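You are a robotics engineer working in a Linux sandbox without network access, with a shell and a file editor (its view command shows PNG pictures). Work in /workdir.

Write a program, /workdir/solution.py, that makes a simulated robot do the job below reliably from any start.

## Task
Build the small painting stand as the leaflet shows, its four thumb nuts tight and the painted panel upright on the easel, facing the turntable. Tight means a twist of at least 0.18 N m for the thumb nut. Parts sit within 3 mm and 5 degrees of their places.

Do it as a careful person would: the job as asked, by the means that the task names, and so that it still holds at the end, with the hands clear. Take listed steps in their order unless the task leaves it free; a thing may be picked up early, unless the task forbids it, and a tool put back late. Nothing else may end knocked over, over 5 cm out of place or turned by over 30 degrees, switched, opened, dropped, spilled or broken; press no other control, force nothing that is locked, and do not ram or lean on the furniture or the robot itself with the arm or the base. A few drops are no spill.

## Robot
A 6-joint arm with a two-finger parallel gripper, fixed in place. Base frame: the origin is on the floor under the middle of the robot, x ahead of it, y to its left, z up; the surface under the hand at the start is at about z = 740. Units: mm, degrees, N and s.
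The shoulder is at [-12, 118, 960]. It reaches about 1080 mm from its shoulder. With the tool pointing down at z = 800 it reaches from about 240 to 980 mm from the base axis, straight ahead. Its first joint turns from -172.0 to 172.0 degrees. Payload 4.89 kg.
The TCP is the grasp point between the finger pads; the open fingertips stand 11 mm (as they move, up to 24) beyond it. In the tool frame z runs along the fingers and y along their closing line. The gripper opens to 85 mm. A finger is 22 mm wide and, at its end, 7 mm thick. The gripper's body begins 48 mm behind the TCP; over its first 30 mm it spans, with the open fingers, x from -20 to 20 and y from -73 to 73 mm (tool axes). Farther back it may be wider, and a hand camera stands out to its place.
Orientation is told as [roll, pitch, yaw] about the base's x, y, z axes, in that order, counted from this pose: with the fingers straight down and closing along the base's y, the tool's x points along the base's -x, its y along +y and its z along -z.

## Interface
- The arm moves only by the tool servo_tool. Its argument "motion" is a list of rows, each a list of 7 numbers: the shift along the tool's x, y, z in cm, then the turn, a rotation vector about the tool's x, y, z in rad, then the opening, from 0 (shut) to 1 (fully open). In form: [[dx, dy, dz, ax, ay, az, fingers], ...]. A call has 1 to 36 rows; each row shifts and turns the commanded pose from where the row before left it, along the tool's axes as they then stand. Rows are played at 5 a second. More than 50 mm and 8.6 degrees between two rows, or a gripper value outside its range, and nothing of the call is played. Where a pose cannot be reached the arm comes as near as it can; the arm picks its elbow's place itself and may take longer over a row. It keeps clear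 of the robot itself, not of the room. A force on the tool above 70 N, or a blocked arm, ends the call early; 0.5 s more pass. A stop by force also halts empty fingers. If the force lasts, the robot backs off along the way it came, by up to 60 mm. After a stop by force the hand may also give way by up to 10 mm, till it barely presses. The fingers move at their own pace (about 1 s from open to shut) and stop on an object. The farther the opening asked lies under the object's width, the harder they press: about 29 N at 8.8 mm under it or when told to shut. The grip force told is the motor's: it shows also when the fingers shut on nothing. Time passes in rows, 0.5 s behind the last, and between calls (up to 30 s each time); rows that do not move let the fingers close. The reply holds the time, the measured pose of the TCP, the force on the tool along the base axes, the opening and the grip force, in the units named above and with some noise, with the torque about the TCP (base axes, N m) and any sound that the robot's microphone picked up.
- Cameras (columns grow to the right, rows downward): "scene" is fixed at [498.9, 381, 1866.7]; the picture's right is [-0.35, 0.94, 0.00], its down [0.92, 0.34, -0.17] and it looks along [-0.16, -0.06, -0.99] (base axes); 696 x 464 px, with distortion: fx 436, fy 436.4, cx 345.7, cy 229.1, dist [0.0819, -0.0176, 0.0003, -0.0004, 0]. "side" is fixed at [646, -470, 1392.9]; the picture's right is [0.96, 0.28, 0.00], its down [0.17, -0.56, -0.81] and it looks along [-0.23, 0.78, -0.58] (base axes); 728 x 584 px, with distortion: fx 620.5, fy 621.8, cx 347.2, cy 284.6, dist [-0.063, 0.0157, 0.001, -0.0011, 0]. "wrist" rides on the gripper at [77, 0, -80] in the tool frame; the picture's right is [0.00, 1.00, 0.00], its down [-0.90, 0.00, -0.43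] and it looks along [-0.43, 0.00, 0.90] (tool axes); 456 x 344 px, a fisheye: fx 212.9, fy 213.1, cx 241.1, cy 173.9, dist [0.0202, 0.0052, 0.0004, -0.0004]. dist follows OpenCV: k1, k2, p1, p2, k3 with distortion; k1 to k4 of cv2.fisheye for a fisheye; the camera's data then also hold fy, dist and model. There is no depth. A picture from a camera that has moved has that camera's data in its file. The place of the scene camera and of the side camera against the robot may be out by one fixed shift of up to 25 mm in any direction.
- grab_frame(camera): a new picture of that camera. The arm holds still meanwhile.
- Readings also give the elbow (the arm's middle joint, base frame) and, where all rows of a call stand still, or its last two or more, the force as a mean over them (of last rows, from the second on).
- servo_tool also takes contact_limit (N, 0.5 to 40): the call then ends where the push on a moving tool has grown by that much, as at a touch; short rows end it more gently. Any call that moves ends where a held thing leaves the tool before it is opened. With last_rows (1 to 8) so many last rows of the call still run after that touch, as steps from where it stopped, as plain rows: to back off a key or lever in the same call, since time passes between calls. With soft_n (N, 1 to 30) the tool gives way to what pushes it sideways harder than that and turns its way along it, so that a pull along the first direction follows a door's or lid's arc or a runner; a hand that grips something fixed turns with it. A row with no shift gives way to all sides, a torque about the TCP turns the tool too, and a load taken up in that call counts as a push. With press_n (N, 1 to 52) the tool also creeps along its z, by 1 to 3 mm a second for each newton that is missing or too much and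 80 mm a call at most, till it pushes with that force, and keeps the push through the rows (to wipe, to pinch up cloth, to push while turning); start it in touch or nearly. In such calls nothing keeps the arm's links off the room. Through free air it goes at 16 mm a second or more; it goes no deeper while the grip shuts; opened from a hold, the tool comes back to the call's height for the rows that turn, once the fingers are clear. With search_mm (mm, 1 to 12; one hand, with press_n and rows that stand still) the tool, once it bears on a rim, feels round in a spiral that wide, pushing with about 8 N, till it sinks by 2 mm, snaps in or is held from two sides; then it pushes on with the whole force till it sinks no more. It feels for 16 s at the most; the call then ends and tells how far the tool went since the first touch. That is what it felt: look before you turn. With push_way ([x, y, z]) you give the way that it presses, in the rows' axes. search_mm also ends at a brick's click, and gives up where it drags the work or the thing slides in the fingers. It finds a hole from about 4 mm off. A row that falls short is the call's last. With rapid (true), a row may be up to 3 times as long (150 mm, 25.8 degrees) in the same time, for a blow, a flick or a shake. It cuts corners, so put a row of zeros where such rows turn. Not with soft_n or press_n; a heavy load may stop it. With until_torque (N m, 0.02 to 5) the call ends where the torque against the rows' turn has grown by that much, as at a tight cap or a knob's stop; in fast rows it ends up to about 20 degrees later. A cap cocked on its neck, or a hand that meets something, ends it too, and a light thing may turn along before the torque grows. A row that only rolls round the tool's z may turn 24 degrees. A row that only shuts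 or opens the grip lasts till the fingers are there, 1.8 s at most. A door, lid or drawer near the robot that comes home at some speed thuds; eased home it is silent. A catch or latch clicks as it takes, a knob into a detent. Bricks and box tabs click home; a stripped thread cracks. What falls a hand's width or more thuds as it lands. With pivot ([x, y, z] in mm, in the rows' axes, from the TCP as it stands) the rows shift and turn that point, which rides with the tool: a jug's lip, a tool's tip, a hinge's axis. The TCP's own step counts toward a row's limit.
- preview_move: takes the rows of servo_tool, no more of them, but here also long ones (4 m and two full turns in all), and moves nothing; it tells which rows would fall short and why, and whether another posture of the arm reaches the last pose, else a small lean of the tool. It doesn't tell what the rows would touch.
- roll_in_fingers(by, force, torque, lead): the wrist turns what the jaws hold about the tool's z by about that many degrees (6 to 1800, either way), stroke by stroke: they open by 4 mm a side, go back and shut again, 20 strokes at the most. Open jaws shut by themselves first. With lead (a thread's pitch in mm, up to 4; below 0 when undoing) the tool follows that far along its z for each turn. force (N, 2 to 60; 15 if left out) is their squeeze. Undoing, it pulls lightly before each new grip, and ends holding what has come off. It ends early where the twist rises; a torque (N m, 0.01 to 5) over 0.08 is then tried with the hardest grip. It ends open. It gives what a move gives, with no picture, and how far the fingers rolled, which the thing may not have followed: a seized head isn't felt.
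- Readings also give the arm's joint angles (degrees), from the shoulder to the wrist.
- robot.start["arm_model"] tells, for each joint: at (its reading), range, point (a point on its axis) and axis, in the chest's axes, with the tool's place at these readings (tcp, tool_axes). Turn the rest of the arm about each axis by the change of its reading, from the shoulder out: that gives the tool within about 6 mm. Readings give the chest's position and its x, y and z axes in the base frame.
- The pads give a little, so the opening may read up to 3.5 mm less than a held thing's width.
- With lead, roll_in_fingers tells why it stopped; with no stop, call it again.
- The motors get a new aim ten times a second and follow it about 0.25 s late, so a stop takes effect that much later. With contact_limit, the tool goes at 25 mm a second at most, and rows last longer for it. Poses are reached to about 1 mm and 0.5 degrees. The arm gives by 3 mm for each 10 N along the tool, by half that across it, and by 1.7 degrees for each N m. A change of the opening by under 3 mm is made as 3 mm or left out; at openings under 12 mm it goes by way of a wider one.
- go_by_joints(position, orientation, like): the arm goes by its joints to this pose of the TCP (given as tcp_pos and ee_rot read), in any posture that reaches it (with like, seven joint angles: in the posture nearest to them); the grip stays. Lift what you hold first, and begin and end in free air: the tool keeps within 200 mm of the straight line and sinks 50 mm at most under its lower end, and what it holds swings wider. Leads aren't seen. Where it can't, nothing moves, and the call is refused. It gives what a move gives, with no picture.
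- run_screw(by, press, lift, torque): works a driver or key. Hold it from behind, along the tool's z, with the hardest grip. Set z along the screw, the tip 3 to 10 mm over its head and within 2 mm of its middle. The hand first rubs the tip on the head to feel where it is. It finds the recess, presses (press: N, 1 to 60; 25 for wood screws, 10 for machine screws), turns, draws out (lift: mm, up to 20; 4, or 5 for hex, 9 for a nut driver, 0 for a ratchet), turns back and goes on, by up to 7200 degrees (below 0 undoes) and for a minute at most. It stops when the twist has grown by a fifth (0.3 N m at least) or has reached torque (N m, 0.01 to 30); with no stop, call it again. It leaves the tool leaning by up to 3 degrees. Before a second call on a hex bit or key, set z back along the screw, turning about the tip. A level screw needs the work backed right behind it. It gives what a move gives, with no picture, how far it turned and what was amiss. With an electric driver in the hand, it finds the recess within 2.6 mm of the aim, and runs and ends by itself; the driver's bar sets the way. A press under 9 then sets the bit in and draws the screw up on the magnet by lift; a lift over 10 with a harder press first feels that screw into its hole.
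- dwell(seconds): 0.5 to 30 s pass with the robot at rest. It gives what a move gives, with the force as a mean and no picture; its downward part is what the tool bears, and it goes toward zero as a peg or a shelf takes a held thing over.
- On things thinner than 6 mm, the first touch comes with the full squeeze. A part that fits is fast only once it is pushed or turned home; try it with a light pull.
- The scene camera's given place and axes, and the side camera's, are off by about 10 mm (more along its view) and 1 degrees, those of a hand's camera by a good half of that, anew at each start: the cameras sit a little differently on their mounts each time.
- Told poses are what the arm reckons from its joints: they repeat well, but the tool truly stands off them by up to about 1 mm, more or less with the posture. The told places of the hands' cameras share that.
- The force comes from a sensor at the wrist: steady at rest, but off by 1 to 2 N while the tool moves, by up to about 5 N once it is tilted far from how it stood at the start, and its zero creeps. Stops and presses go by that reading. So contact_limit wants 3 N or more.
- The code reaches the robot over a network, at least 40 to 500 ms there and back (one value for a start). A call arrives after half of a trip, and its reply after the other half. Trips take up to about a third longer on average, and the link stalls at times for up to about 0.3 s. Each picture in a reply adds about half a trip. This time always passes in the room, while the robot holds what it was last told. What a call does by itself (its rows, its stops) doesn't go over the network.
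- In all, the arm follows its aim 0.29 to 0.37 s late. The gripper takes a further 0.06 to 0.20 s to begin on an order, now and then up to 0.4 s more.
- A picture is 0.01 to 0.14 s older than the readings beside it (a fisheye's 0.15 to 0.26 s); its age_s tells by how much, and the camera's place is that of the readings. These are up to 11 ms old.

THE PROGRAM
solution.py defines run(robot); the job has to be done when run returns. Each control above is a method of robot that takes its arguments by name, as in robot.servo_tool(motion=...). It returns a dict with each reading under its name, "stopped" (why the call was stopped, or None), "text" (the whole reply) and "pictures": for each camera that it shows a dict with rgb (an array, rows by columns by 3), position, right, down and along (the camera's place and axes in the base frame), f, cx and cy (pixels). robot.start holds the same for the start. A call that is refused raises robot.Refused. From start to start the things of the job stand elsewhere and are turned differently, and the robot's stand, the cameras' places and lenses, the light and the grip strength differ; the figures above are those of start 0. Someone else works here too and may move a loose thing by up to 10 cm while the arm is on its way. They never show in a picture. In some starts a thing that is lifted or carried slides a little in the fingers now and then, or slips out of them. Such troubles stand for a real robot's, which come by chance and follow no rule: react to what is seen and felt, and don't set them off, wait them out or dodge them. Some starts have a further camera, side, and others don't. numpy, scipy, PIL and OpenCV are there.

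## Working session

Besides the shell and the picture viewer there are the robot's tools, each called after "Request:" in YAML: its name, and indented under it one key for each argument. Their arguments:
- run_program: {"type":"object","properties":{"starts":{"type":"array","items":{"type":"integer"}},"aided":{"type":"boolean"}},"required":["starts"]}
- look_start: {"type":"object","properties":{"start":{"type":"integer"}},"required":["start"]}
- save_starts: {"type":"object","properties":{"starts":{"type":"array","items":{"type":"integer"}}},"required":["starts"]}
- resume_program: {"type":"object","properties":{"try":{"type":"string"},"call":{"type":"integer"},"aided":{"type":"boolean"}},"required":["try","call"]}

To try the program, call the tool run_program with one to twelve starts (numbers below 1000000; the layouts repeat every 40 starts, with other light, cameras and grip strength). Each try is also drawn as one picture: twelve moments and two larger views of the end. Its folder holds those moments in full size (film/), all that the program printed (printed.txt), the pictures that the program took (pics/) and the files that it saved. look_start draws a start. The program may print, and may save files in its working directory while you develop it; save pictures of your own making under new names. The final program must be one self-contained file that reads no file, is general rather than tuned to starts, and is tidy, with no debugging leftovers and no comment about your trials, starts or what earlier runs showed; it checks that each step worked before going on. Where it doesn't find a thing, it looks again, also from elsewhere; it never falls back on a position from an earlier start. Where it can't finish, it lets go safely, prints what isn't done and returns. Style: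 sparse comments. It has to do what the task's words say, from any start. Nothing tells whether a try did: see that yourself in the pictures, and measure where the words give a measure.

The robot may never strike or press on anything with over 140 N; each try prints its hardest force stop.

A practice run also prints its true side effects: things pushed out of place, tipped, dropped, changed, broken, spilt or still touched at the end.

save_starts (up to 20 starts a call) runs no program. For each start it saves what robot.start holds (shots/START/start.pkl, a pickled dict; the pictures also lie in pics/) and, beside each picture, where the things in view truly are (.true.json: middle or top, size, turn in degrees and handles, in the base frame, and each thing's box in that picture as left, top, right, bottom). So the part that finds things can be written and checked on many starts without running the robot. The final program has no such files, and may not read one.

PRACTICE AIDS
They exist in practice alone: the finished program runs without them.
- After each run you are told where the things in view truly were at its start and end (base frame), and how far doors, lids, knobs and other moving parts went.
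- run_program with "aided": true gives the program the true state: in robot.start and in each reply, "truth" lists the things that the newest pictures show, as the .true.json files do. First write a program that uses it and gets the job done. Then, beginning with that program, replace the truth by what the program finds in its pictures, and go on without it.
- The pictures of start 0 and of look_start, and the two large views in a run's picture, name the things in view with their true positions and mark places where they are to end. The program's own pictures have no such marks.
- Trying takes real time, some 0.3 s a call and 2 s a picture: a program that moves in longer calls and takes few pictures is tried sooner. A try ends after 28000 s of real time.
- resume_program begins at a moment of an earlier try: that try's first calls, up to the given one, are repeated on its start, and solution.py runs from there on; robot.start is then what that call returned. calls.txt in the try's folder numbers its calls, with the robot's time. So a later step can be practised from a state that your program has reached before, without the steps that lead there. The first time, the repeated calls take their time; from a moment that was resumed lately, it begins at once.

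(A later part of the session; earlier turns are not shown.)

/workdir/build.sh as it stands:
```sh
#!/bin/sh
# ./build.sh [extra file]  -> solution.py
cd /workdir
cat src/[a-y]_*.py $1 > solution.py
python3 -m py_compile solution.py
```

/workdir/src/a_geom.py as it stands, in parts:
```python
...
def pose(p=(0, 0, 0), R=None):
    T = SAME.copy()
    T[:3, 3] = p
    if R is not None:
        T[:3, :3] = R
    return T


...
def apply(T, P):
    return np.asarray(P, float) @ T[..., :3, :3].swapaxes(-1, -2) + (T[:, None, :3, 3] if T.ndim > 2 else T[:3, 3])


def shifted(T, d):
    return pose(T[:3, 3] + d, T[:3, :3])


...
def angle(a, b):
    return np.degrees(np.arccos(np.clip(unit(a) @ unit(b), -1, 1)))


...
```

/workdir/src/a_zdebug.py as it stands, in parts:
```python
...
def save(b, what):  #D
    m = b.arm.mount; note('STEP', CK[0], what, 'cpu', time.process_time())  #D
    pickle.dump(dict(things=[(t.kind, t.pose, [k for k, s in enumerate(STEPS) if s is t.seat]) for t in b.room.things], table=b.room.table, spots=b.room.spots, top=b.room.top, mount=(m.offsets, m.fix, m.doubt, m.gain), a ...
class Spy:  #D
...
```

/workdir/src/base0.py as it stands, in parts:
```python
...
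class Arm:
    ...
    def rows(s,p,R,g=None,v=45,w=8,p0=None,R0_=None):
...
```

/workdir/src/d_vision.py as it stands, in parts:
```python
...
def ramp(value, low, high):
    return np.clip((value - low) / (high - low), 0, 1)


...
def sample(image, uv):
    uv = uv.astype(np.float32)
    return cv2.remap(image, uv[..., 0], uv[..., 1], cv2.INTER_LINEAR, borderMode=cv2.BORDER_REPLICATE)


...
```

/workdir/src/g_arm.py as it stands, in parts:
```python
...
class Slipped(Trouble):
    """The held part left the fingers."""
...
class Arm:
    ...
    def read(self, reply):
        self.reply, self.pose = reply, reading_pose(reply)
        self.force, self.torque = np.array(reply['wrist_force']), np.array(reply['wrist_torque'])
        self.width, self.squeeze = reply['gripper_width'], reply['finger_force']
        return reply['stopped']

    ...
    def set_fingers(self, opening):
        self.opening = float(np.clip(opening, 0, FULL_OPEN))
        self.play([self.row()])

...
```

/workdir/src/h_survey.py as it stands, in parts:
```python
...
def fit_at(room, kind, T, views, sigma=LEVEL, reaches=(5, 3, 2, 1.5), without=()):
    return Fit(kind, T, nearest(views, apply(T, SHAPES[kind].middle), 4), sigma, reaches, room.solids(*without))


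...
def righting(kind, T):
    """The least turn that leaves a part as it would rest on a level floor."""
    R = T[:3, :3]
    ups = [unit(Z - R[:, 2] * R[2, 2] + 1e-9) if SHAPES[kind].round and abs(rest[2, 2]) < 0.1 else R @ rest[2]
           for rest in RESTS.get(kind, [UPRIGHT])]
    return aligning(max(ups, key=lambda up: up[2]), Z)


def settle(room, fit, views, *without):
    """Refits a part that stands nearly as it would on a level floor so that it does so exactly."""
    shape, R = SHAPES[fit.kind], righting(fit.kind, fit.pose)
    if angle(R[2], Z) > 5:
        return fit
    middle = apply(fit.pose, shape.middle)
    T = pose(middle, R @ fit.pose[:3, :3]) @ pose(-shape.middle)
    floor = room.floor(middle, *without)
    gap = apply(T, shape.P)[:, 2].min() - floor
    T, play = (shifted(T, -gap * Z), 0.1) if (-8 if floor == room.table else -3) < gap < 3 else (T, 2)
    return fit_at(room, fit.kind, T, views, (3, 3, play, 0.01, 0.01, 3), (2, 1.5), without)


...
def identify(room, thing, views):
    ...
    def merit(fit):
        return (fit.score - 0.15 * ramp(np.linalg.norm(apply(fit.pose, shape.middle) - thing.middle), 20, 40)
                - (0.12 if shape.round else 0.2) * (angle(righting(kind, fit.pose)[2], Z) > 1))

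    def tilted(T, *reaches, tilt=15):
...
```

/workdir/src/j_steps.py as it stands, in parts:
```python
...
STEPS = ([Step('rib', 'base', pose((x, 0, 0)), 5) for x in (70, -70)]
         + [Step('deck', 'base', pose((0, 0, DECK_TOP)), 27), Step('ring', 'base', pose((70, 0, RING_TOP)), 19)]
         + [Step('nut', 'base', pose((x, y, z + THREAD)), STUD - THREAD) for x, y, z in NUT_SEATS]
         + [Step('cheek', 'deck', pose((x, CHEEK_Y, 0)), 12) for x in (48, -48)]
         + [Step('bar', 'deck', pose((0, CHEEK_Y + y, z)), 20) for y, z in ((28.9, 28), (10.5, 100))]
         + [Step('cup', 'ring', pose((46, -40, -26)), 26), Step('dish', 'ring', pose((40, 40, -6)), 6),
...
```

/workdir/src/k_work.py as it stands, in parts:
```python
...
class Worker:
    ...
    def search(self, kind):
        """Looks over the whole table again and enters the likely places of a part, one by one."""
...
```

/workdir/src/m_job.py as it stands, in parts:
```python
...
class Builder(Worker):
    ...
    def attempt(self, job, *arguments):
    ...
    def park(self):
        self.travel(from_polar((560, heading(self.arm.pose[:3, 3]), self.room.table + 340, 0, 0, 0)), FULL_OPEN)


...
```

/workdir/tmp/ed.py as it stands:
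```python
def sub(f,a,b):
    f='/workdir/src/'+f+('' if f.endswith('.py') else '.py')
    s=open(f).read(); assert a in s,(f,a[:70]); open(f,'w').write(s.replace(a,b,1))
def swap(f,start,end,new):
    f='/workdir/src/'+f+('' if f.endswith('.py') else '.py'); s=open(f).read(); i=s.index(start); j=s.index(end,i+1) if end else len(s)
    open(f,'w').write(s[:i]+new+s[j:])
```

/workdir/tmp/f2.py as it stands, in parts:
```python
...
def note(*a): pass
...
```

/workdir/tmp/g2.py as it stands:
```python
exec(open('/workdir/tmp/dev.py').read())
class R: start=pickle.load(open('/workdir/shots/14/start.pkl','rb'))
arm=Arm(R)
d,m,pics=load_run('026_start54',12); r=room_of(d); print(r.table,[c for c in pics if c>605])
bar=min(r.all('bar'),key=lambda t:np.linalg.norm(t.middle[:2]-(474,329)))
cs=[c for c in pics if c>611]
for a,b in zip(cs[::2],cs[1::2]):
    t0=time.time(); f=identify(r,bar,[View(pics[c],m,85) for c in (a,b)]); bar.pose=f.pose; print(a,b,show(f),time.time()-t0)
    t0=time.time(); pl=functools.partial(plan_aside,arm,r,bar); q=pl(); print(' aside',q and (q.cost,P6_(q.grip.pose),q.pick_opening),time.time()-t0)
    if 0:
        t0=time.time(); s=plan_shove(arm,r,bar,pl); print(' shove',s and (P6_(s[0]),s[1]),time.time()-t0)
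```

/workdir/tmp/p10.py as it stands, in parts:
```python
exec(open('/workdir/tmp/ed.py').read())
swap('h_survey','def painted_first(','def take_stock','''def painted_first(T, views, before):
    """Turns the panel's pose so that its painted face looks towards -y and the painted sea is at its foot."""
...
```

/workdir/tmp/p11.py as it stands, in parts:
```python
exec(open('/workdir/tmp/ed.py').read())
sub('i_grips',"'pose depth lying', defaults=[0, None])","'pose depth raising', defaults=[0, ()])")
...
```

```bash
cd /workdir && cat > tmp/e1.py <<'E'
exec(open('/workdir/tmp/ed.py').read())
sub('h_survey','''        return (fit.score - 0.15 * ramp(np.linalg.norm(apply(fit.pose, shape.middle) - thing.middle), 20, 40)
                - (0.12 if shape.round else 0.2) * (angle(righting(kind, fit.pose)[2], Z) > 1))
''','''        slanted = min(angle(righting(kind, fit.pose)[2], Z), angle(fit.pose[:3, 2], Z)) > 3
        return (fit.score - 0.15 * ramp(np.linalg.norm(apply(fit.pose, shape.middle) - thing.middle), 20, 40)
                - slanted * (0.12 if shape.round else 0.2))
''')
sub('h_survey','''    T, play = (shifted(T, -gap * Z), 0.1) if (-8 if floor == room.table else -3) < gap < 3 else (T, 2)
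    return fit_at(room, fit.kind, T, views, (3, 3, play, 0.01, 0.01, 3), (2, 1.5), without)
''','''    free = fit_at(room, fit.kind, T, views, (3, 3, 2, 0.01, 0.01, 3), (2, 1.5), without)
    if abs(gap) > (9 if floor == room.table else 3):
        return free
    down = fit_at(room, fit.kind, shifted(T, -gap * Z), views, (3, 3, 0.1, 0.01, 0.01, 3), (5, 3, 2, 1.5), without)
    return down if down.score > free.score - 0.15 else free
''')
E
python3 tmp/e1.py; python3 tmp/g2.py
cat > tmp/drop.py <<'E'


import random
class Dropper(Builder):
    def hover(self, place, depth):
        arm, kind = self.arm, self.held.kind
        if kind in self.victims and not self.recovering:
            self.victims.remove(kind)
            play = arm.play
            def dropping(rows, **options):
                if len(rows) < 6:
                    return play(rows, **options)
                arm.play = play
                k = self.chance.randint(0, min(len(rows) - 5, 19))
                wide = min(1.0, (arm.width + 16) / 85)
                play(rows[:k] + [r[:6] + [wide] for r in rows[k:k + 3]])
                note('DROP', kind, k, len(rows), arm.pose @ self.hold)
                arm.aim, arm.aim_known = arm.pose, False
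                arm.set_fingers(0)
                raise Slipped('dropped')
            arm.play = dropping
        return super().hover(place, depth)

    def recover(self, trouble):
        self.recovering = True
        try:
            return super().recover(trouble)
        finally:
            self.recovering = False


def run(robot):
    robot = Spy(robot)
    b = Dropper(robot)
    b.chance, b.recovering = random.Random(int(abs(robot.start['tcp_pos'][0]) * 1000 + robot.start['pictures']['wrist']['rgb'].sum())), False
    b.victims = b.chance.sample(['rib', 'deck'], 1) + ['nut', 'cheek', 'bar', 'cup', 'dish', 'turntable', 'panel']
    b.attempt(b.survey)
    for n, step in enumerate(STEPS):
        if n in (5, 6, 7):
            continue
        save(b, step.kind)
        try:
            b.attempt(b.fit_part, step)
        except Trouble as trouble:
            print('FAILED', step.kind, trouble)
            if n < 4:
                break
    with contextlib.suppress(Trouble):
        b.park()
E
./build.sh tmp/drop.py
```

```text
740.4729512009252 [610, 614, 616, 620, 622, 626, 628, 632, 634, 638, 640]
614 616 <[474.8 329.5 740.4  -0.    0.   45. ] d[-0.6  0.4 -0.  -0.  -0.   0.1] e0.66 c0.60 s0.63 n272> 13.556429862976074
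 aside (np.float64(14.007158501876958), array([-25.  ,   0.  ,  43.22, 180.  ,   0.  , 180.  ]), 14) 7.6675636768341064
620 622 <[474.4 328.  740.4  -0.   -0.   45. ] d[ 0.1 -0.  -0.1 -0.  -0.  -0.1] e0.89 c0.71 s0.80 n272> 4.2121381759643555
 aside (np.float64(13.012669762597673), array([-25.  ,   0.  ,  43.22, 180.  ,   0.  , 180.  ]), 20) 1.9204516410827637
626 628 <[ 474.9  328.2  740.4    0.     0.  -135. ] d[ 0.1 -0.4 -0.1 -0.  -0.  -0.1] e0.69 c0.70 s0.70 n272> 11.889501094818115
 aside (np.float64(13.036885424714557), array([-25.  ,   0.  ,  43.22, 180.  ,   0.  , 180.  ]), 20) 2.2587270736694336
632 634 <[ 474.8  328.   740.4    0.     0.  -135.1] d[ 0.9  3.1 -0.1 -0.  -0.  -0.1] e0.54 c0.73 s0.64 n242> 10.910134553909302
 aside (np.float64(13.014374087033582), array([-25.  ,   0.  ,  43.22, 180.  ,   0.  , 180.  ]), 20) 2.146034002304077
638 640 <[ 474.6  329.7  740.4   -0.     0.  -134.9] d[ 0.   0.3 -0.1  0.   0.   0.1] e0.70 c0.59 s0.64 n272> 12.57983660697937
 aside (np.float64(14.01128502907908), array([-25.  ,   0.  ,  43.22, 180.  ,   0.  , 180.  ]), 14) 1.81315016746521
```

Request:
run_program:
  starts: [93,96,97,100,104,105,106,108,109,110,111,112]
  aided: true

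```text
start 93: the program ran to its end; ended at 2167 s after 810 calls; force stops 0; side effects: none; picture: runs/027_start93/film.png
truly, at the start (base frame, mm): steel base plate middle [344.0, 406.0, 772.0], turned -49.0 degrees; truss rib middle [462.0, 206.0, 768.0], turned -46.0 degrees; truss rib middle [490.0, 177.0, 768.0], turned -46.0 degrees; deck plate middle [218.0, 559.0, 758.0], turned -44.0 degrees; ring arm middle [674.0, 93.0, 757.0], turned -43.0 degrees; easel cheek middle [522.0, 152.0, 812.0], turned -46.0 degrees; easel cheek middle [549.0, 123.0, 812.0], turned -46.0 degrees; cross bar middle [587.0, 242.0, 762.0], turned -46.0 degrees; cross bar middle [474.0, 311.0, 751.0], turned -152.0 degrees; small turntable middle [98.0, 458.0, 750.0], turned 113.0 degrees; rinse cup middle [401.0, 641.0, 766.0], turned -173.0 degrees; palette dish middle [-59.0, 545.0, 752.0], turned 83.0 degrees; painted panel middle [649.0, 301.0, 834.0], turned -46.0 degrees; thumb nut middle [40.0, 705.0, 748.0], turned -155.0 degrees; thumb nut middle [45.0, 512.0, 748.0], turned -109.0 degrees; thumb nut middle [50.0, 633.0, 760.0], turned -50.0 degrees
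truly, at the end (base frame, mm): steel base plate middle [344.0, 406.0, 772.0], turned -49.0 degrees; truss rib middle [390.0, 353.0, 761.0], turned -49.0 degrees; truss rib middle [298.0, 459.0, 761.0], turned -49.0 degrees; deck plate middle [344.0, 407.0, 781.0], turned -49.0 degrees; ring arm middle [410.0, 331.0, 784.0], turned -49.0 degrees; easel cheek middle [632.0, 166.0, 761.0], turned -63.0 degrees; easel cheek middle [420.0, 414.0, 839.0], turned -49.0 degrees; cross bar middle [411.0, 469.0, 814.0], turned 131.0 degrees; cross bar middle [731.0, 597.0, 746.0], turned -134.0 degrees; small turntable middle [300.0, 369.0, 787.0], turned 101.0 degrees; rinse cup middle [368.0, 401.0, 807.0], turned 157.0 degrees; palette dish middle [447.0, 349.0, 788.0], turned 132.0 degrees; painted panel middle [582.0, 233.0, 764.0], turned -46.0 degrees; thumb nut middle [40.0, 705.0, 748.0], turned -155.0 degrees; thumb nut middle [458.0, 412.0, 806.0], turned -157.0 degrees; thumb nut middle [319.0, 507.0, 755.0], turned -111.0 degrees
FAILED cheek there is no room to grip the cheek
FAILED bar there is no room to grip the bar
FAILED cup it is not to be found
FAILED dish there is no room to grip the dish
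FAILED panel there is no room to grip the panel

start 96: the program ran to its end; ended at 2432 s after 879 calls; force stops 0; side effects: none; picture: runs/027_start96/film.png
truly, at the start (base frame, mm): steel base plate middle [396.0, 411.0, 772.0], turned 117.0 degrees; truss rib middle [483.0, 231.0, 768.0], turned -45.0 degrees; truss rib middle [511.0, 203.0, 768.0], turned -45.0 degrees; deck plate middle [260.0, 595.0, 758.0], turned -45.0 degrees; ring arm middle [745.0, 173.0, 757.0], turned -47.0 degrees; easel cheek middle [544.0, 179.0, 812.0], turned -45.0 degrees; easel cheek middle [572.0, 151.0, 812.0], turned -45.0 degrees; cross bar middle [578.0, 378.0, 751.0], turned -139.0 degrees; cross bar middle [601.0, 516.0, 751.0], turned -68.0 degrees; small turntable middle [129.0, 501.0, 750.0], turned -62.0 degrees; rinse cup middle [419.0, 709.0, 766.0], turned -179.0 degrees; palette dish middle [293.0, 791.0, 752.0], turned -2.0 degrees; painted panel middle [667.0, 331.0, 834.0], turned -45.0 degrees; thumb nut middle [81.0, 595.0, 760.0], turned -18.0 degrees; thumb nut middle [119.0, 774.0, 748.0], turned 11.0 degrees; thumb nut middle [192.0, 804.0, 760.0], turned 178.0 degrees
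truly, at the end (base frame, mm): steel base plate middle [396.0, 411.0, 772.0], turned 117.0 degrees; truss rib middle [364.0, 473.0, 761.0], turned -63.0 degrees; truss rib middle [428.0, 348.0, 761.0], turned -63.0 degrees; deck plate middle [397.0, 411.0, 781.0], turned 117.0 degrees; ring arm middle [332.0, 561.0, 753.0], turned 99.0 degrees; easel cheek middle [320.0, 425.0, 839.0], turned 117.0 degrees; easel cheek middle [363.0, 340.0, 839.0], turned 117.0 degrees; cross bar middle [316.0, 369.0, 824.0], turned -63.0 degrees; cross bar middle [332.0, 378.0, 896.0], turned 117.0 degrees; small turntable middle [448.0, 437.0, 787.0], turned -84.0 degrees; rinse cup middle [366.0, 581.0, 778.0], turned 16.0 degrees; palette dish middle [314.0, 484.0, 752.0], turned 144.0 degrees; painted panel middle [597.0, 260.0, 760.0], turned -42.0 degrees; thumb nut middle [222.0, 422.0, 748.0], turned -100.0 degrees; thumb nut middle [119.0, 774.0, 748.0], turned 11.0 degrees; thumb nut middle [192.0, 804.0, 760.0], turned 178.0 degrees
FAILED cup it does not sit in its place
FAILED dish the fingers met something
FAILED panel there is no room to grip the panel

start 97: the program ran to its end; ended at 1972 s after 824 calls; force stops 0; side effects: none; picture: runs/027_start97/film.png
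truly, at the start (base frame, mm): steel base plate middle [621.0, -6.0, 772.0], turned -90.0 degrees; truss rib middle [431.0, -184.0, 768.0], turned -87.0 degrees; truss rib middle [433.0, -224.0, 768.0], turned -87.0 degrees; deck plate middle [492.0, 194.0, 758.0], turned -91.0 degrees; ring arm middle [588.0, -413.0, 757.0], turned -93.0 degrees; easel cheek middle [441.0, -263.0, 812.0], turned -87.0 degrees; easel cheek middle [444.0, -303.0, 812.0], turned -87.0 degrees; cross bar middle [729.0, -267.0, 751.0], turned -100.0 degrees; cross bar middle [432.0, -83.0, 751.0], turned -54.0 degrees; small turntable middle [523.0, 397.0, 754.0], turned -90.0 degrees; rinse cup middle [717.0, 223.0, 766.0], turned -160.0 degrees; palette dish middle [742.0, 445.0, 749.0], turned -82.0 degrees; painted panel middle [635.0, -233.0, 834.0], turned -87.0 degrees; thumb nut middle [660.0, 433.0, 760.0], turned 43.0 degrees; thumb nut middle [352.0, 341.0, 748.0], turned -63.0 degrees; thumb nut middle [350.0, 109.0, 748.0], turned 97.0 degrees
truly, at the end (base frame, mm): steel base plate middle [615.0, -13.0, 772.0], turned -94.0 degrees; truss rib middle [610.0, -82.0, 761.0], turned -94.0 degrees; truss rib middle [620.0, 57.0, 761.0], turned -94.0 degrees; deck plate middle [616.0, -12.0, 781.0], turned -94.0 degrees; ring arm middle [625.0, -150.0, 759.0], turned -91.0 degrees; easel cheek middle [681.0, 31.0, 839.0], turned -94.0 degrees; easel cheek middle [674.0, -65.0, 839.0], turned -94.0 degrees; cross bar middle [706.0, -19.0, 824.0], turned -94.0 degrees; cross bar middle [688.0, -18.0, 896.0], turned -94.0 degrees; small turntable middle [557.0, -8.0, 787.0], turned -141.0 degrees; rinse cup middle [566.0, -119.0, 782.0], turned -172.0 degrees; palette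 dish middle [645.0, -124.0, 763.0], turned -180.0 degrees; painted panel middle [631.0, -233.0, 834.0], turned -87.0 degrees; thumb nut middle [660.0, 433.0, 760.0], turned 43.0 degrees; thumb nut middle [352.0, 341.0, 748.0], turned -63.0 degrees; thumb nut middle [740.0, -150.0, 748.0], turned 17.0 degrees
FAILED cup it does not sit in its place
FAILED dish it is not to be found
FAILED panel there is no room to grip the panel

start 100: the program ran to its end; ended at 800 s after 295 calls; force stops 0; side effects: none; picture: runs/027_start100/film.png
truly, at the start (base frame, mm): steel base plate middle [448.0, 405.0, 772.0], turned 36.0 degrees; truss rib middle [538.0, 210.0, 768.0], turned -40.0 degrees; truss rib middle [569.0, 184.0, 768.0], turned -40.0 degrees; deck plate middle [321.0, 608.0, 758.0], turned -45.0 degrees; ring arm middle [773.0, 124.0, 757.0], turned -50.0 degrees; easel cheek middle [604.0, 163.0, 812.0], turned -40.0 degrees; easel cheek middle [635.0, 138.0, 812.0], turned -40.0 degrees; cross bar middle [805.0, 320.0, 751.0], turned -40.0 degrees; cross bar middle [706.0, 472.0, 751.0], turned -66.0 degrees; small turntable middle [179.0, 674.0, 754.0], turned -45.0 degrees; rinse cup middle [590.0, 598.0, 766.0], turned 44.0 degrees; palette dish middle [245.0, 406.0, 749.0], turned 135.0 degrees; painted panel middle [713.0, 326.0, 834.0], turned -40.0 degrees; thumb nut middle [243.0, 724.0, 760.0], turned -70.0 degrees; thumb nut middle [140.0, 503.0, 748.0], turned -177.0 degrees; thumb nut middle [192.0, 537.0, 748.0], turned -88.0 degrees
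truly, at the end (base frame, mm): steel base plate middle [448.0, 405.0, 772.0], turned 36.0 degrees; truss rib middle [392.0, 364.0, 761.0], turned -144.0 degrees; truss rib middle [505.0, 446.0, 761.0], turned 36.0 degrees; deck plate middle [449.0, 405.0, 781.0], turned 36.0 degrees; ring arm middle [502.0, 596.0, 743.0], turned -139.0 degrees; easel cheek middle [604.0, 163.0, 812.0], turned -40.0 degrees; easel cheek middle [635.0, 138.0, 812.0], turned -40.0 degrees; cross bar middle [805.0, 320.0, 751.0], turned -40.0 degrees; cross bar middle [706.0, 472.0, 751.0], turned -66.0 degrees; small turntable middle [179.0, 674.0, 754.0], turned -45.0 degrees; rinse cup middle [598.0, 604.0, 766.0], turned 46.0 degrees; palette dish middle [245.0, 406.0, 749.0], turned 135.0 degrees; painted panel middle [711.0, 323.0, 834.0], turned -40.0 degrees; thumb nut middle [243.0, 725.0, 760.0], turned -70.0 degrees; thumb nut middle [140.0, 503.0, 748.0], turned -177.0 degrees; thumb nut middle [192.0, 537.0, 748.0], turned -88.0 degrees
FAILED ring there is no room to grip the ring

start 104: the program ran to its end; ended at 3828 s after 1186 calls; force stops 0; side effects: none; picture: runs/027_start104/film.png
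truly, at the start (base frame, mm): steel base plate middle [435.0, 416.0, 772.0], turned -46.0 degrees; truss rib middle [512.0, 177.0, 768.0], turned -46.0 degrees; truss rib middle [539.0, 148.0, 768.0], turned -46.0 degrees; deck plate middle [303.0, 563.0, 758.0], turned -49.0 degrees; ring arm middle [728.0, 78.0, 757.0], turned -43.0 degrees; easel cheek middle [571.0, 124.0, 812.0], turned -46.0 degrees; easel cheek middle [599.0, 95.0, 812.0], turned -46.0 degrees; cross bar middle [636.0, 213.0, 762.0], turned -46.0 degrees; cross bar middle [620.0, 359.0, 751.0], turned 79.0 degrees; small turntable middle [160.0, 651.0, 754.0], turned -45.0 degrees; rinse cup middle [368.0, 745.0, 766.0], turned -101.0 degrees; palette dish middle [434.0, 687.0, 749.0], turned 97.0 degrees; painted panel middle [698.0, 272.0, 834.0], turned -46.0 degrees; thumb nut middle [87.0, 598.0, 760.0], turned 79.0 degrees; thumb nut middle [266.0, 366.0, 748.0], turned 32.0 degrees; thumb nut middle [192.0, 771.0, 748.0], turned -67.0 degrees
truly, at the end (base frame, mm): steel base plate middle [435.0, 416.0, 772.0], turned -46.0 degrees; truss rib middle [484.0, 366.0, 761.0], turned -46.0 degrees; truss rib middle [387.0, 466.0, 761.0], turned -46.0 degrees; deck plate middle [435.0, 417.0, 781.0], turned -46.0 degrees; ring arm middle [504.0, 343.0, 784.0], turned -46.0 degrees; easel cheek middle [538.0, 310.0, 772.0], turned -47.0 degrees; easel cheek middle [634.0, 292.0, 761.0], turned 137.0 degrees; cross bar middle [500.0, 482.0, 810.0], turned -46.0 degrees; cross bar middle [605.0, 374.0, 743.0], turned 105.0 degrees; small turntable middle [330.0, 476.0, 750.0], turned 159.0 degrees; rinse cup middle [487.0, 304.0, 783.0], turned -67.0 degrees; palette dish middle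 [579.0, 365.0, 749.0], turned 49.0 degrees; painted panel middle [639.0, 200.0, 765.0], turned -53.0 degrees; thumb nut middle [398.0, 536.0, 753.0], turned 77.0 degrees; thumb nut middle [266.0, 366.0, 748.0], turned 32.0 degrees; thumb nut middle [192.0, 771.0, 748.0], turned -67.0 degrees
FAILED cheek there is no room to grip the cheek
FAILED cheek there is no room to grip the cheek
FAILED bar it is not to be found
FAILED cup it does not sit in its place
FAILED dish it is not to be found
FAILED turntable there is no room to grip the turntable
FAILED panel the grip missed it

start 105: the program ran to its end; ended at 2464 s after 902 calls; force stops 0; side effects: none; picture: runs/027_start105/film.png
truly, at the start (base frame, mm): steel base plate middle [458.0, 381.0, 772.0], turned -47.0 degrees; truss rib middle [521.0, 122.0, 768.0], turned -45.0 degrees; truss rib middle [549.0, 94.0, 768.0], turned -45.0 degrees; deck plate middle [294.0, 500.0, 758.0], turned -46.0 degrees; ring arm middle [732.0, 41.0, 757.0], turned -46.0 degrees; easel cheek middle [581.0, 70.0, 812.0], turned -45.0 degrees; easel cheek middle [610.0, 41.0, 812.0], turned -45.0 degrees; cross bar middle [347.0, 159.0, 751.0], turned -23.0 degrees; cross bar middle [610.0, 286.0, 751.0], turned 28.0 degrees; small turntable middle [160.0, 580.0, 754.0], turned -45.0 degrees; rinse cup middle [350.0, 718.0, 766.0], turned -145.0 degrees; palette dish middle [209.0, 629.0, 762.0], turned -45.0 degrees; painted panel middle [705.0, 221.0, 834.0], turned -45.0 degrees; thumb nut middle [30.0, 462.0, 753.0], turned 139.0 degrees; thumb nut middle [134.0, 402.0, 748.0], turned -48.0 degrees; thumb nut middle [110.0, 625.0, 748.0], turned 25.0 degrees
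truly, at the end (base frame, mm): steel base plate middle [472.0, 375.0, 772.0], turned -49.0 degrees; truss rib middle [426.0, 428.0, 761.0], turned -49.0 degrees; truss rib middle [518.0, 323.0, 761.0], turned -49.0 degrees; deck plate middle [472.0, 376.0, 781.0], turned -49.0 degrees; ring arm middle [538.0, 300.0, 784.0], turned -49.0 degrees; easel cheek middle [550.0, 381.0, 839.0], turned -49.0 degrees; easel cheek middle [487.0, 453.0, 839.0], turned -49.0 degrees; cross bar middle [527.0, 424.0, 896.0], turned -49.0 degrees; cross bar middle [540.0, 436.0, 824.0], turned -49.0 degrees; small turntable middle [428.0, 338.0, 795.0], turned 117.0 degrees; rinse cup middle [517.0, 263.0, 799.0], turned -56.0 degrees; palette dish middle [575.0, 319.0, 788.0], turned -64.0 degrees; painted panel middle [623.0, 162.0, 760.0], turned -43.0 degrees; thumb nut middle [30.0, 462.0, 753.0], turned 139.0 degrees; thumb nut middle [586.0, 382.0, 806.0], turned -104.0 degrees; thumb nut middle [110.0, 625.0, 748.0], turned 25.0 degrees
FAILED dish it does not sit in its place
FAILED panel there is no room to grip the panel

start 106: the program ran to its end; ended at 2548 s after 952 calls; force stops 0; side effects: none; picture: runs/027_start106/film.png
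truly, at the start (base frame, mm): steel base plate middle [588.0, 432.0, 772.0], turned -102.0 degrees; truss rib middle [634.0, 234.0, 768.0], turned -47.0 degrees; truss rib middle [662.0, 205.0, 768.0], turned -47.0 degrees; deck plate middle [402.0, 595.0, 758.0], turned -45.0 degrees; ring arm middle [841.0, 123.0, 757.0], turned -50.0 degrees; easel cheek middle [693.0, 180.0, 812.0], turned -47.0 degrees; easel cheek middle [721.0, 151.0, 812.0], turned -47.0 degrees; cross bar middle [759.0, 269.0, 762.0], turned -47.0 degrees; cross bar middle [807.0, 469.0, 751.0], turned 148.0 degrees; small turntable middle [372.0, 376.0, 750.0], turned -57.0 degrees; rinse cup middle [479.0, 738.0, 766.0], turned -117.0 degrees; palette dish middle [316.0, 723.0, 761.0], turned 122.0 degrees; painted panel middle [822.0, 327.0, 834.0], turned -47.0 degrees; thumb nut middle [276.0, 645.0, 760.0], turned 165.0 degrees; thumb nut middle [268.0, 482.0, 748.0], turned 73.0 degrees; thumb nut middle [192.0, 627.0, 760.0], turned 101.0 degrees
truly, at the end (base frame, mm): steel base plate middle [588.0, 432.0, 772.0], turned -101.0 degrees; truss rib middle [574.0, 363.0, 761.0], turned -101.0 degrees; truss rib middle [601.0, 500.0, 761.0], turned 79.0 degrees; deck plate middle [589.0, 432.0, 781.0], turned -101.0 degrees; ring arm middle [567.0, 334.0, 784.0], turned -101.0 degrees; easel cheek middle [640.0, 373.0, 839.0], turned -101.0 degrees; easel cheek middle [659.0, 467.0, 839.0], turned -101.0 degrees; cross bar middle [715.0, 444.0, 743.0], turned -100.0 degrees; cross bar middle [678.0, 414.0, 824.0], turned -102.0 degrees; small turntable middle [410.0, 433.0, 750.0], turned -136.0 degrees; rinse cup middle [525.0, 325.0, 783.0], turned 127.0 degrees; palette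 dish middle [604.0, 315.0, 788.0], turned 172.0 degrees; painted panel middle [831.0, 336.0, 834.0], turned -47.0 degrees; thumb nut middle [276.0, 645.0, 760.0], turned 165.0 degrees; thumb nut middle [268.0, 482.0, 748.0], turned 73.0 degrees; thumb nut middle [662.0, 345.0, 806.0], turned -38.0 degrees
FAILED bar there is no room to grip the bar
FAILED cup it does not sit in its place
FAILED dish it does not sit in its place
FAILED turntable it is not to be found
FAILED panel there is no room to grip the panel

start 108: the program ran to its end; ended at 625 s after 159 calls; force stops 0; side effects: none; picture: runs/027_start108/film.png
truly, at the start (base frame, mm): steel base plate middle [368.0, 419.0, 772.0], turned -43.0 degrees; truss rib middle [417.0, 209.0, 768.0], turned -50.0 degrees; truss rib middle [442.0, 178.0, 768.0], turned -50.0 degrees; deck plate middle [240.0, 567.0, 758.0], turned -48.0 degrees; ring arm middle [685.0, 108.0, 757.0], turned -46.0 degrees; easel cheek middle [473.0, 151.0, 812.0], turned -50.0 degrees; easel cheek middle [498.0, 120.0, 812.0], turned -50.0 degrees; cross bar middle [594.0, 126.0, 751.0], turned -135.0 degrees; cross bar middle [551.0, 443.0, 751.0], turned -40.0 degrees; small turntable middle [156.0, 427.0, 750.0], turned 53.0 degrees; rinse cup middle [390.0, 642.0, 766.0], turned 119.0 degrees; palette dish middle [333.0, 706.0, 749.0], turned -135.0 degrees; painted panel middle [610.0, 291.0, 834.0], turned -50.0 degrees; thumb nut middle [187.0, 715.0, 760.0], turned -114.0 degrees; thumb nut middle [88.0, 658.0, 760.0], turned -90.0 degrees; thumb nut middle [293.0, 750.0, 748.0], turned 79.0 degrees
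truly, at the end (base frame, mm): steel base plate middle [368.0, 419.0, 772.0], turned -43.0 degrees; truss rib middle [423.0, 333.0, 748.0], turned -43.0 degrees; truss rib middle [420.0, 372.0, 761.0], turned -43.0 degrees; deck plate middle [240.0, 567.0, 758.0], turned -48.0 degrees; ring arm middle [685.0, 108.0, 757.0], turned -46.0 degrees; easel cheek middle [473.0, 151.0, 812.0], turned -50.0 degrees; easel cheek middle [498.0, 120.0, 812.0], turned -50.0 degrees; cross bar middle [594.0, 126.0, 751.0], turned -135.0 degrees; cross bar middle [551.0, 443.0, 751.0], turned -40.0 degrees; small turntable middle [156.0, 427.0, 750.0], turned 53.0 degrees; rinse cup middle [390.0, 642.0, 766.0], turned 119.0 degrees; palette dish middle [333.0, 706.0, 749.0], turned -135.0 degrees; painted panel middle [610.0, 290.0, 834.0], turned -50.0 degrees; thumb nut middle [187.0, 715.0, 760.0], turned -114.0 degrees; thumb nut middle [88.0, 658.0, 760.0], turned -90.0 degrees; thumb nut middle [293.0, 750.0, 748.0], turned 79.0 degrees
FAILED rib there is no room to grip the rib

start 109: the program ran to its end; ended at 713 s after 182 calls; force stops 0; side effects: none; picture: runs/027_start109/film.png
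truly, at the start (base frame, mm): steel base plate middle [392.0, 368.0, 772.0], turned -38.0 degrees; truss rib middle [453.0, 122.0, 768.0], turned -45.0 degrees; truss rib middle [481.0, 94.0, 768.0], turned -45.0 degrees; deck plate middle [225.0, 489.0, 758.0], turned -45.0 degrees; ring arm middle [653.0, 12.0, 757.0], turned -36.0 degrees; easel cheek middle [514.0, 70.0, 812.0], turned -45.0 degrees; easel cheek middle [542.0, 42.0, 812.0], turned -45.0 degrees; cross bar middle [552.0, 299.0, 751.0], turned 47.0 degrees; cross bar middle [694.0, 256.0, 751.0], turned -50.0 degrees; small turntable middle [89.0, 580.0, 754.0], turned -45.0 degrees; rinse cup middle [19.0, 554.0, 778.0], turned -137.0 degrees; palette dish middle [180.0, 634.0, 761.0], turned 160.0 degrees; painted panel middle [636.0, 222.0, 834.0], turned -45.0 degrees; thumb nut middle [178.0, 315.0, 748.0], turned -180.0 degrees; thumb nut middle [49.0, 627.0, 748.0], turned -137.0 degrees; thumb nut middle [37.0, 477.0, 760.0], turned 91.0 degrees
truly, at the end (base frame, mm): steel base plate middle [392.0, 368.0, 772.0], turned -38.0 degrees; truss rib middle [447.0, 325.0, 761.0], turned -38.0 degrees; truss rib middle [350.0, 392.0, 766.0], turned 126.0 degrees; deck plate middle [225.0, 489.0, 758.0], turned -45.0 degrees; ring arm middle [653.0, 12.0, 757.0], turned -36.0 degrees; easel cheek middle [514.0, 70.0, 812.0], turned -45.0 degrees; easel cheek middle [542.0, 42.0, 812.0], turned -45.0 degrees; cross bar middle [552.0, 299.0, 751.0], turned 47.0 degrees; cross bar middle [694.0, 256.0, 751.0], turned -50.0 degrees; small turntable middle [89.0, 580.0, 754.0], turned -45.0 degrees; rinse cup middle [19.0, 554.0, 778.0], turned -137.0 degrees; palette dish middle [180.0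, 634.0, 761.0], turned 160.0 degrees; painted panel middle [636.0, 222.0, 834.0], turned -45.0 degrees; thumb nut middle [178.0, 315.0, 748.0], turned -180.0 degrees; thumb nut middle [49.0, 627.0, 748.0], turned -137.0 degrees; thumb nut middle [37.0, 477.0, 760.0], turned 91.0 degrees
FAILED rib there is no room to grip the rib

start 110: the simulator could not run this start; take another

start 111: the program ran to its end; ended at 3658 s after 1452 calls; force stops 0; side effects: carousel foot was pushed out of place; picture: runs/027_start111/film.png
truly, at the start (base frame, mm): steel base plate middle [416.0, 372.0, 772.0], turned -44.0 degrees; truss rib middle [498.0, 239.0, 768.0], turned -54.0 degrees; truss rib middle [521.0, 206.0, 768.0], turned -54.0 degrees; deck plate middle [310.0, 545.0, 758.0], turned -46.0 degrees; ring arm middle [750.0, 120.0, 757.0], turned -45.0 degrees; easel cheek middle [549.0, 177.0, 812.0], turned -54.0 degrees; easel cheek middle [573.0, 145.0, 812.0], turned -54.0 degrees; cross bar middle [693.0, 423.0, 751.0], turned -26.0 degrees; cross bar middle [597.0, 375.0, 751.0], turned -116.0 degrees; small turntable middle [203.0, 419.0, 750.0], turned -176.0 degrees; rinse cup middle [377.0, 758.0, 766.0], turned 108.0 degrees; palette dish middle [330.0, 826.0, 749.0], turned 51.0 degrees; painted panel middle [696.0, 307.0, 834.0], turned -54.0 degrees; thumb nut middle [224.0, 784.0, 753.0], turned -146.0 degrees; thumb nut middle [251.0, 306.0, 748.0], turned 114.0 degrees; thumb nut middle [419.0, 643.0, 748.0], turned -46.0 degrees
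truly, at the end (base frame, mm): steel base plate middle [430.0, 365.0, 772.0], turned -45.0 degrees; truss rib middle [480.0, 316.0, 761.0], turned -45.0 degrees; truss rib middle [379.0, 414.0, 761.0], turned -45.0 degrees; deck plate middle [429.0, 366.0, 781.0], turned -45.0 degrees; ring arm middle [501.0, 295.0, 784.0], turned -45.0 degrees; easel cheek middle [504.0, 379.0, 839.0], turned -45.0 degrees; easel cheek middle [453.0, 429.0, 788.0], turned 4.0 degrees; cross bar middle [491.0, 432.0, 814.0], turned 135.0 degrees; cross bar middle [456.0, 435.0, 802.0], turned -37.0 degrees; small turntable middle [306.0, 408.0, 750.0], turned -29.0 degrees; rinse cup middle [490.0, 247.0, 796.0], turned 84.0 degrees; palette dish middle [536.0, 316.0, 788.0], turned 46.0 degrees; painted panel middle [631.0, 244.0, 760.0], turned -57.0 degrees; thumb nut middle [224.0, 784.0, 753.0], turned -146.0 degrees; thumb nut middle [251.0, 306.0, 748.0], turned 114.0 degrees; thumb nut middle [543.0, 380.0, 806.0], turned -72.0 degrees
solution.py:251: UserWarning: Gimbal lock detected. Setting third angle to zero since it is not possible to uniquely determine all angles.
  with open('log.txt', 'a') as f: f.write(f'{CLOCK[1]:3d} {CLOCK[0]:5.0f} ' + ' '.join(' '.join(show(v).split()) for v in a) + '\n')  #D
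FAILED cheek it is not to be found
FAILED bar it is not to be found
FAILED cup it is not to be found
FAILED dish it does not sit in its place
FAILED turntable it is not to be found
FAILED panel there is no room to grip the panel

start 112: the program ran to its end; ended at 2852 s after 1043 calls; force stops 0; side effects: none; picture: runs/027_start112/film.png
truly, at the start (base frame, mm): steel base plate middle [499.0, 460.0, 772.0], turned -40.0 degrees; truss rib middle [589.0, 267.0, 768.0], turned -45.0 degrees; truss rib middle [617.0, 238.0, 768.0], turned -45.0 degrees; deck plate middle [361.0, 644.0, 758.0], turned -44.0 degrees; ring arm middle [837.0, 207.0, 757.0], turned -46.0 degrees; easel cheek middle [650.0, 214.0, 812.0], turned -45.0 degrees; easel cheek middle [678.0, 186.0, 812.0], turned -45.0 degrees; cross bar middle [704.0, 427.0, 751.0], turned -136.0 degrees; cross bar middle [694.0, 557.0, 751.0], turned 152.0 degrees; small turntable middle [231.0, 721.0, 754.0], turned -45.0 degrees; rinse cup middle [222.0, 539.0, 766.0], turned -46.0 degrees; palette dish middle [280.0, 771.0, 762.0], turned -45.0 degrees; painted panel middle [773.0, 366.0, 834.0], turned -45.0 degrees; thumb nut middle [330.0, 414.0, 748.0], turned 161.0 degrees; thumb nut middle [186.0, 773.0, 748.0], turned -164.0 degrees; thumb nut middle [277.0, 511.0, 748.0], turned -30.0 degrees
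truly, at the end (base frame, mm): steel base plate middle [513.0, 456.0, 772.0], turned -41.0 degrees; truss rib middle [566.0, 410.0, 761.0], turned -41.0 degrees; truss rib middle [460.0, 502.0, 761.0], turned -41.0 degrees; deck plate middle [512.0, 457.0, 781.0], turned -41.0 degrees; ring arm middle [589.0, 391.0, 784.0], turned -41.0 degrees; easel cheek middle [589.0, 472.0, 839.0], turned -41.0 degrees; easel cheek middle [523.0, 520.0, 788.0], turned -21.0 degrees; cross bar middle [705.0, 420.0, 751.0], turned -130.0 degrees; cross bar middle [713.0, 306.0, 762.0], turned 135.0 degrees; small turntable middle [474.0, 413.0, 787.0], turned -66.0 degrees; rinse cup middle [575.0, 350.0, 783.0], turned -114.0 degrees; palette dish middle [622.0, 414.0, 788.0], turned -118.0 degrees; painted panel middle [732.0, 486.0, 759.0], turned -39.0 degrees; thumb nut middle [330.0, 414.0, 748.0], turned 161.0 degrees; thumb nut middle [612.0, 640.0, 753.0], turned 135.0 degrees; thumb nut middle [275.0, 509.0, 748.0], turned -27.0 degrees
FAILED cheek it is not to be found
FAILED bar there is no room to grip the bar
FAILED bar it does not sit in its place
FAILED dish it does not sit in its place
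FAILED panel there is no room to grip the panel
```

```bash
cd /workdir && cat > tmp/drops.py <<'E'
import sys,re,glob,itertools
SH={'there is no room to grip':'NOROOM','it does not sit':'nosit','it does not go in':'nogo','the grip missed':'miss','the fingers met':'met','it is not to be found':'LOST','no longer':'moved','no clear way':'noway','slipped':'REALSLIP','cannot be set':'noset','hand met':'HIT','fell short':'short','not where it was put':'notput','no grip suits':'nosuit','cannot be seen':'unseen','stand is not':'nostand'}
for f in sorted(glob.glob(f'/workdir/runs/{sys.argv[1]}_start*/log.txt'),key=lambda f:int(re.search(r'start(\d+)',f)[1])):
    steps=[]
    for l in open(f):
        w=l.split()
        if w[2]=='STEP': steps.append([f'{w[4]}@{w[0]}'])
        elif not steps: continue
        elif w[2]=='DROP': p=l[l.index('[')+1:].split(); steps[-1].append(f'DROP{w[4]}/{w[5]},z{float(p[2])-740:.0f}')
        elif w[2]=='TROUBLE' and 'dropped' not in l: steps[-1].append(next((v for k,v in SH.items() if k in l),l.split('TROUBLE')[1].strip()))
        elif w[2]=='pick': steps[-1].append('p')
        elif w[2] in('shove','candidate','aside'): steps[-1].append(w[2][:5])
    print(f.split('/')[-2][4:],' | '.join(' '.join(k+(f'*{n}' if (n:=len(list(g)))>1 else '') for k,g in itertools.groupby(s)) for s in steps if s[1:]!=['p'] and s[0].split('@')[0] not in sys.argv[2:]))
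E
python3 tmp/drops.py 027 cup dish
```

```text
start93 deck@81 p DROP0/9,z92 p | ring@132 aside p DROP18/24,z59 p | nut@179 p DROP6/15,z83 p | cheek@232 p DROP2/18,z176 p REALSLIP p | cheek@310 candi NOROOM*5 | bar@358 NOROOM*2 p | bar@391 p REALSLIP NOROOM*4 | turntable@707 p DROP0/13,z95 p | panel@753 p DROP0/19,z152 NOROOM*4
start96 deck@80 p DROP18/32,z121 p | ring@132 p REALSLIP p | nut@184 p DROP1/11,z83 p | cheek@235 p DROP2/28,z106 p | bar@310 p DROP1/20,z177 p noset p | bar@399 p*2 | turntable@777 p DROP1/18,z124 p | panel@824 p DROP3/28,z119 NOROOM*4
start97 rib@34 p DROP4/14,z112 p | ring@129 p REALSLIP p | nut@174 p DROP2/16,z83 p | cheek@225 p DROP6/21,z226 p | cheek@276 p*2 | bar@322 p DROP6/19,z212 p | turntable@742 p DROP0/18,z95 p | panel@787 NOROOM*5
start100 rib@34 p DROP3/18,z113 shove p*2 noset p | rib@155 p*2 | ring@224 p REALSLIP p REALSLIP NOROOM*3
start104 rib@35 p REALSLIP p | ring@125 p REALSLIP p | nut@170 p DROP10/17,z82 p | cheek@221 p DROP9/15,z106 p nosit NOROOM*3 | cheek@321 NOROOM*5 | bar@351 p DROP8/15,z143 p met candi*3 p met p met p*3 | bar@558 candi LOST | turntable@991 p DROP10/17,z94 candi*2 NOROOM*4 | panel@1079 p DROP0/14,z119 shove NOROOM shove NOROOM shove p miss p miss
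start105 rib@35 p DROP6/13,z84 p | rib@88 NOROOM*3 candi shove p*3 | nut@264 p DROP9/17,z84 p | cheek@316 p DROP2/15,z107 p | bar@390 p DROP13/21,z212 p | bar@451 candi p moved p | turntable@784 p DROP9/16,z94 p | panel@835 p DROP5/18,z189 p miss NOROOM*3
start106 deck@81 p DROP7/15,z121 p | ring@132 p REALSLIP p miss p miss p | nut@222 p DROP8/18,z84 p*2 | cheek@296 p DROP3/17,z177 p | cheek@347 p short*2 p | bar@397 p DROP18/27,z213 p | bar@450 NOROOM*5 | turntable@777 p DROP5/11,z94 candi*4 LOST | panel@899 candi NOROOM*5
start108 rib@34 p DROP4/11,z82 p | rib@97 candi*2 NOROOM*5
start109 rib@57 p REALSLIP candi*4 NOROOM*4
start110 rib@34 p DROP2/13,z83 p | nut@152 p DROP0/8,z84 p | cheek@199 p DROP0/34,z176 p | cheek@251 p*3 | bar@318 p DROP13/18,z113 NOROOM
start111 deck@81 p REALSLIP p DROP3/9,z92 p | ring@154 p REALSLIP p | nut@199 p DROP3/12,z83 p | cheek@250 p DROP10/16,z110 p | cheek@303 candi unseen candi*3 unseen candi*4 unseen candi unseen candi*2 LOST | bar@618 p DROP9/14,z113 p*2 | bar@690 p nosit p nosit LOST | turntable@1203 p DROP5/12,z94 candi*7 LOST | panel@1353 p DROP1/17,z189 p miss shove p miss p miss NOROOM
start112 rib@35 p DROP1/11,z82 p | deck@108 p REALSLIP p | ring@158 p REALSLIP p | nut@208 p DROP12/17,z82 p | cheek@256 p DROP12/18,z109 p | cheek@323 candi*4 LOST | bar@416 p DROP7/12,z112 p*4 nosit NOROOM p nosit NOROOM | bar@582 p nosit NOROOM p nosit NOROOM p nosit | turntable@906 p DROP10/17,z93 p | panel@963 aside p*2 DROP7/18,z189 NOROOM*4
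```

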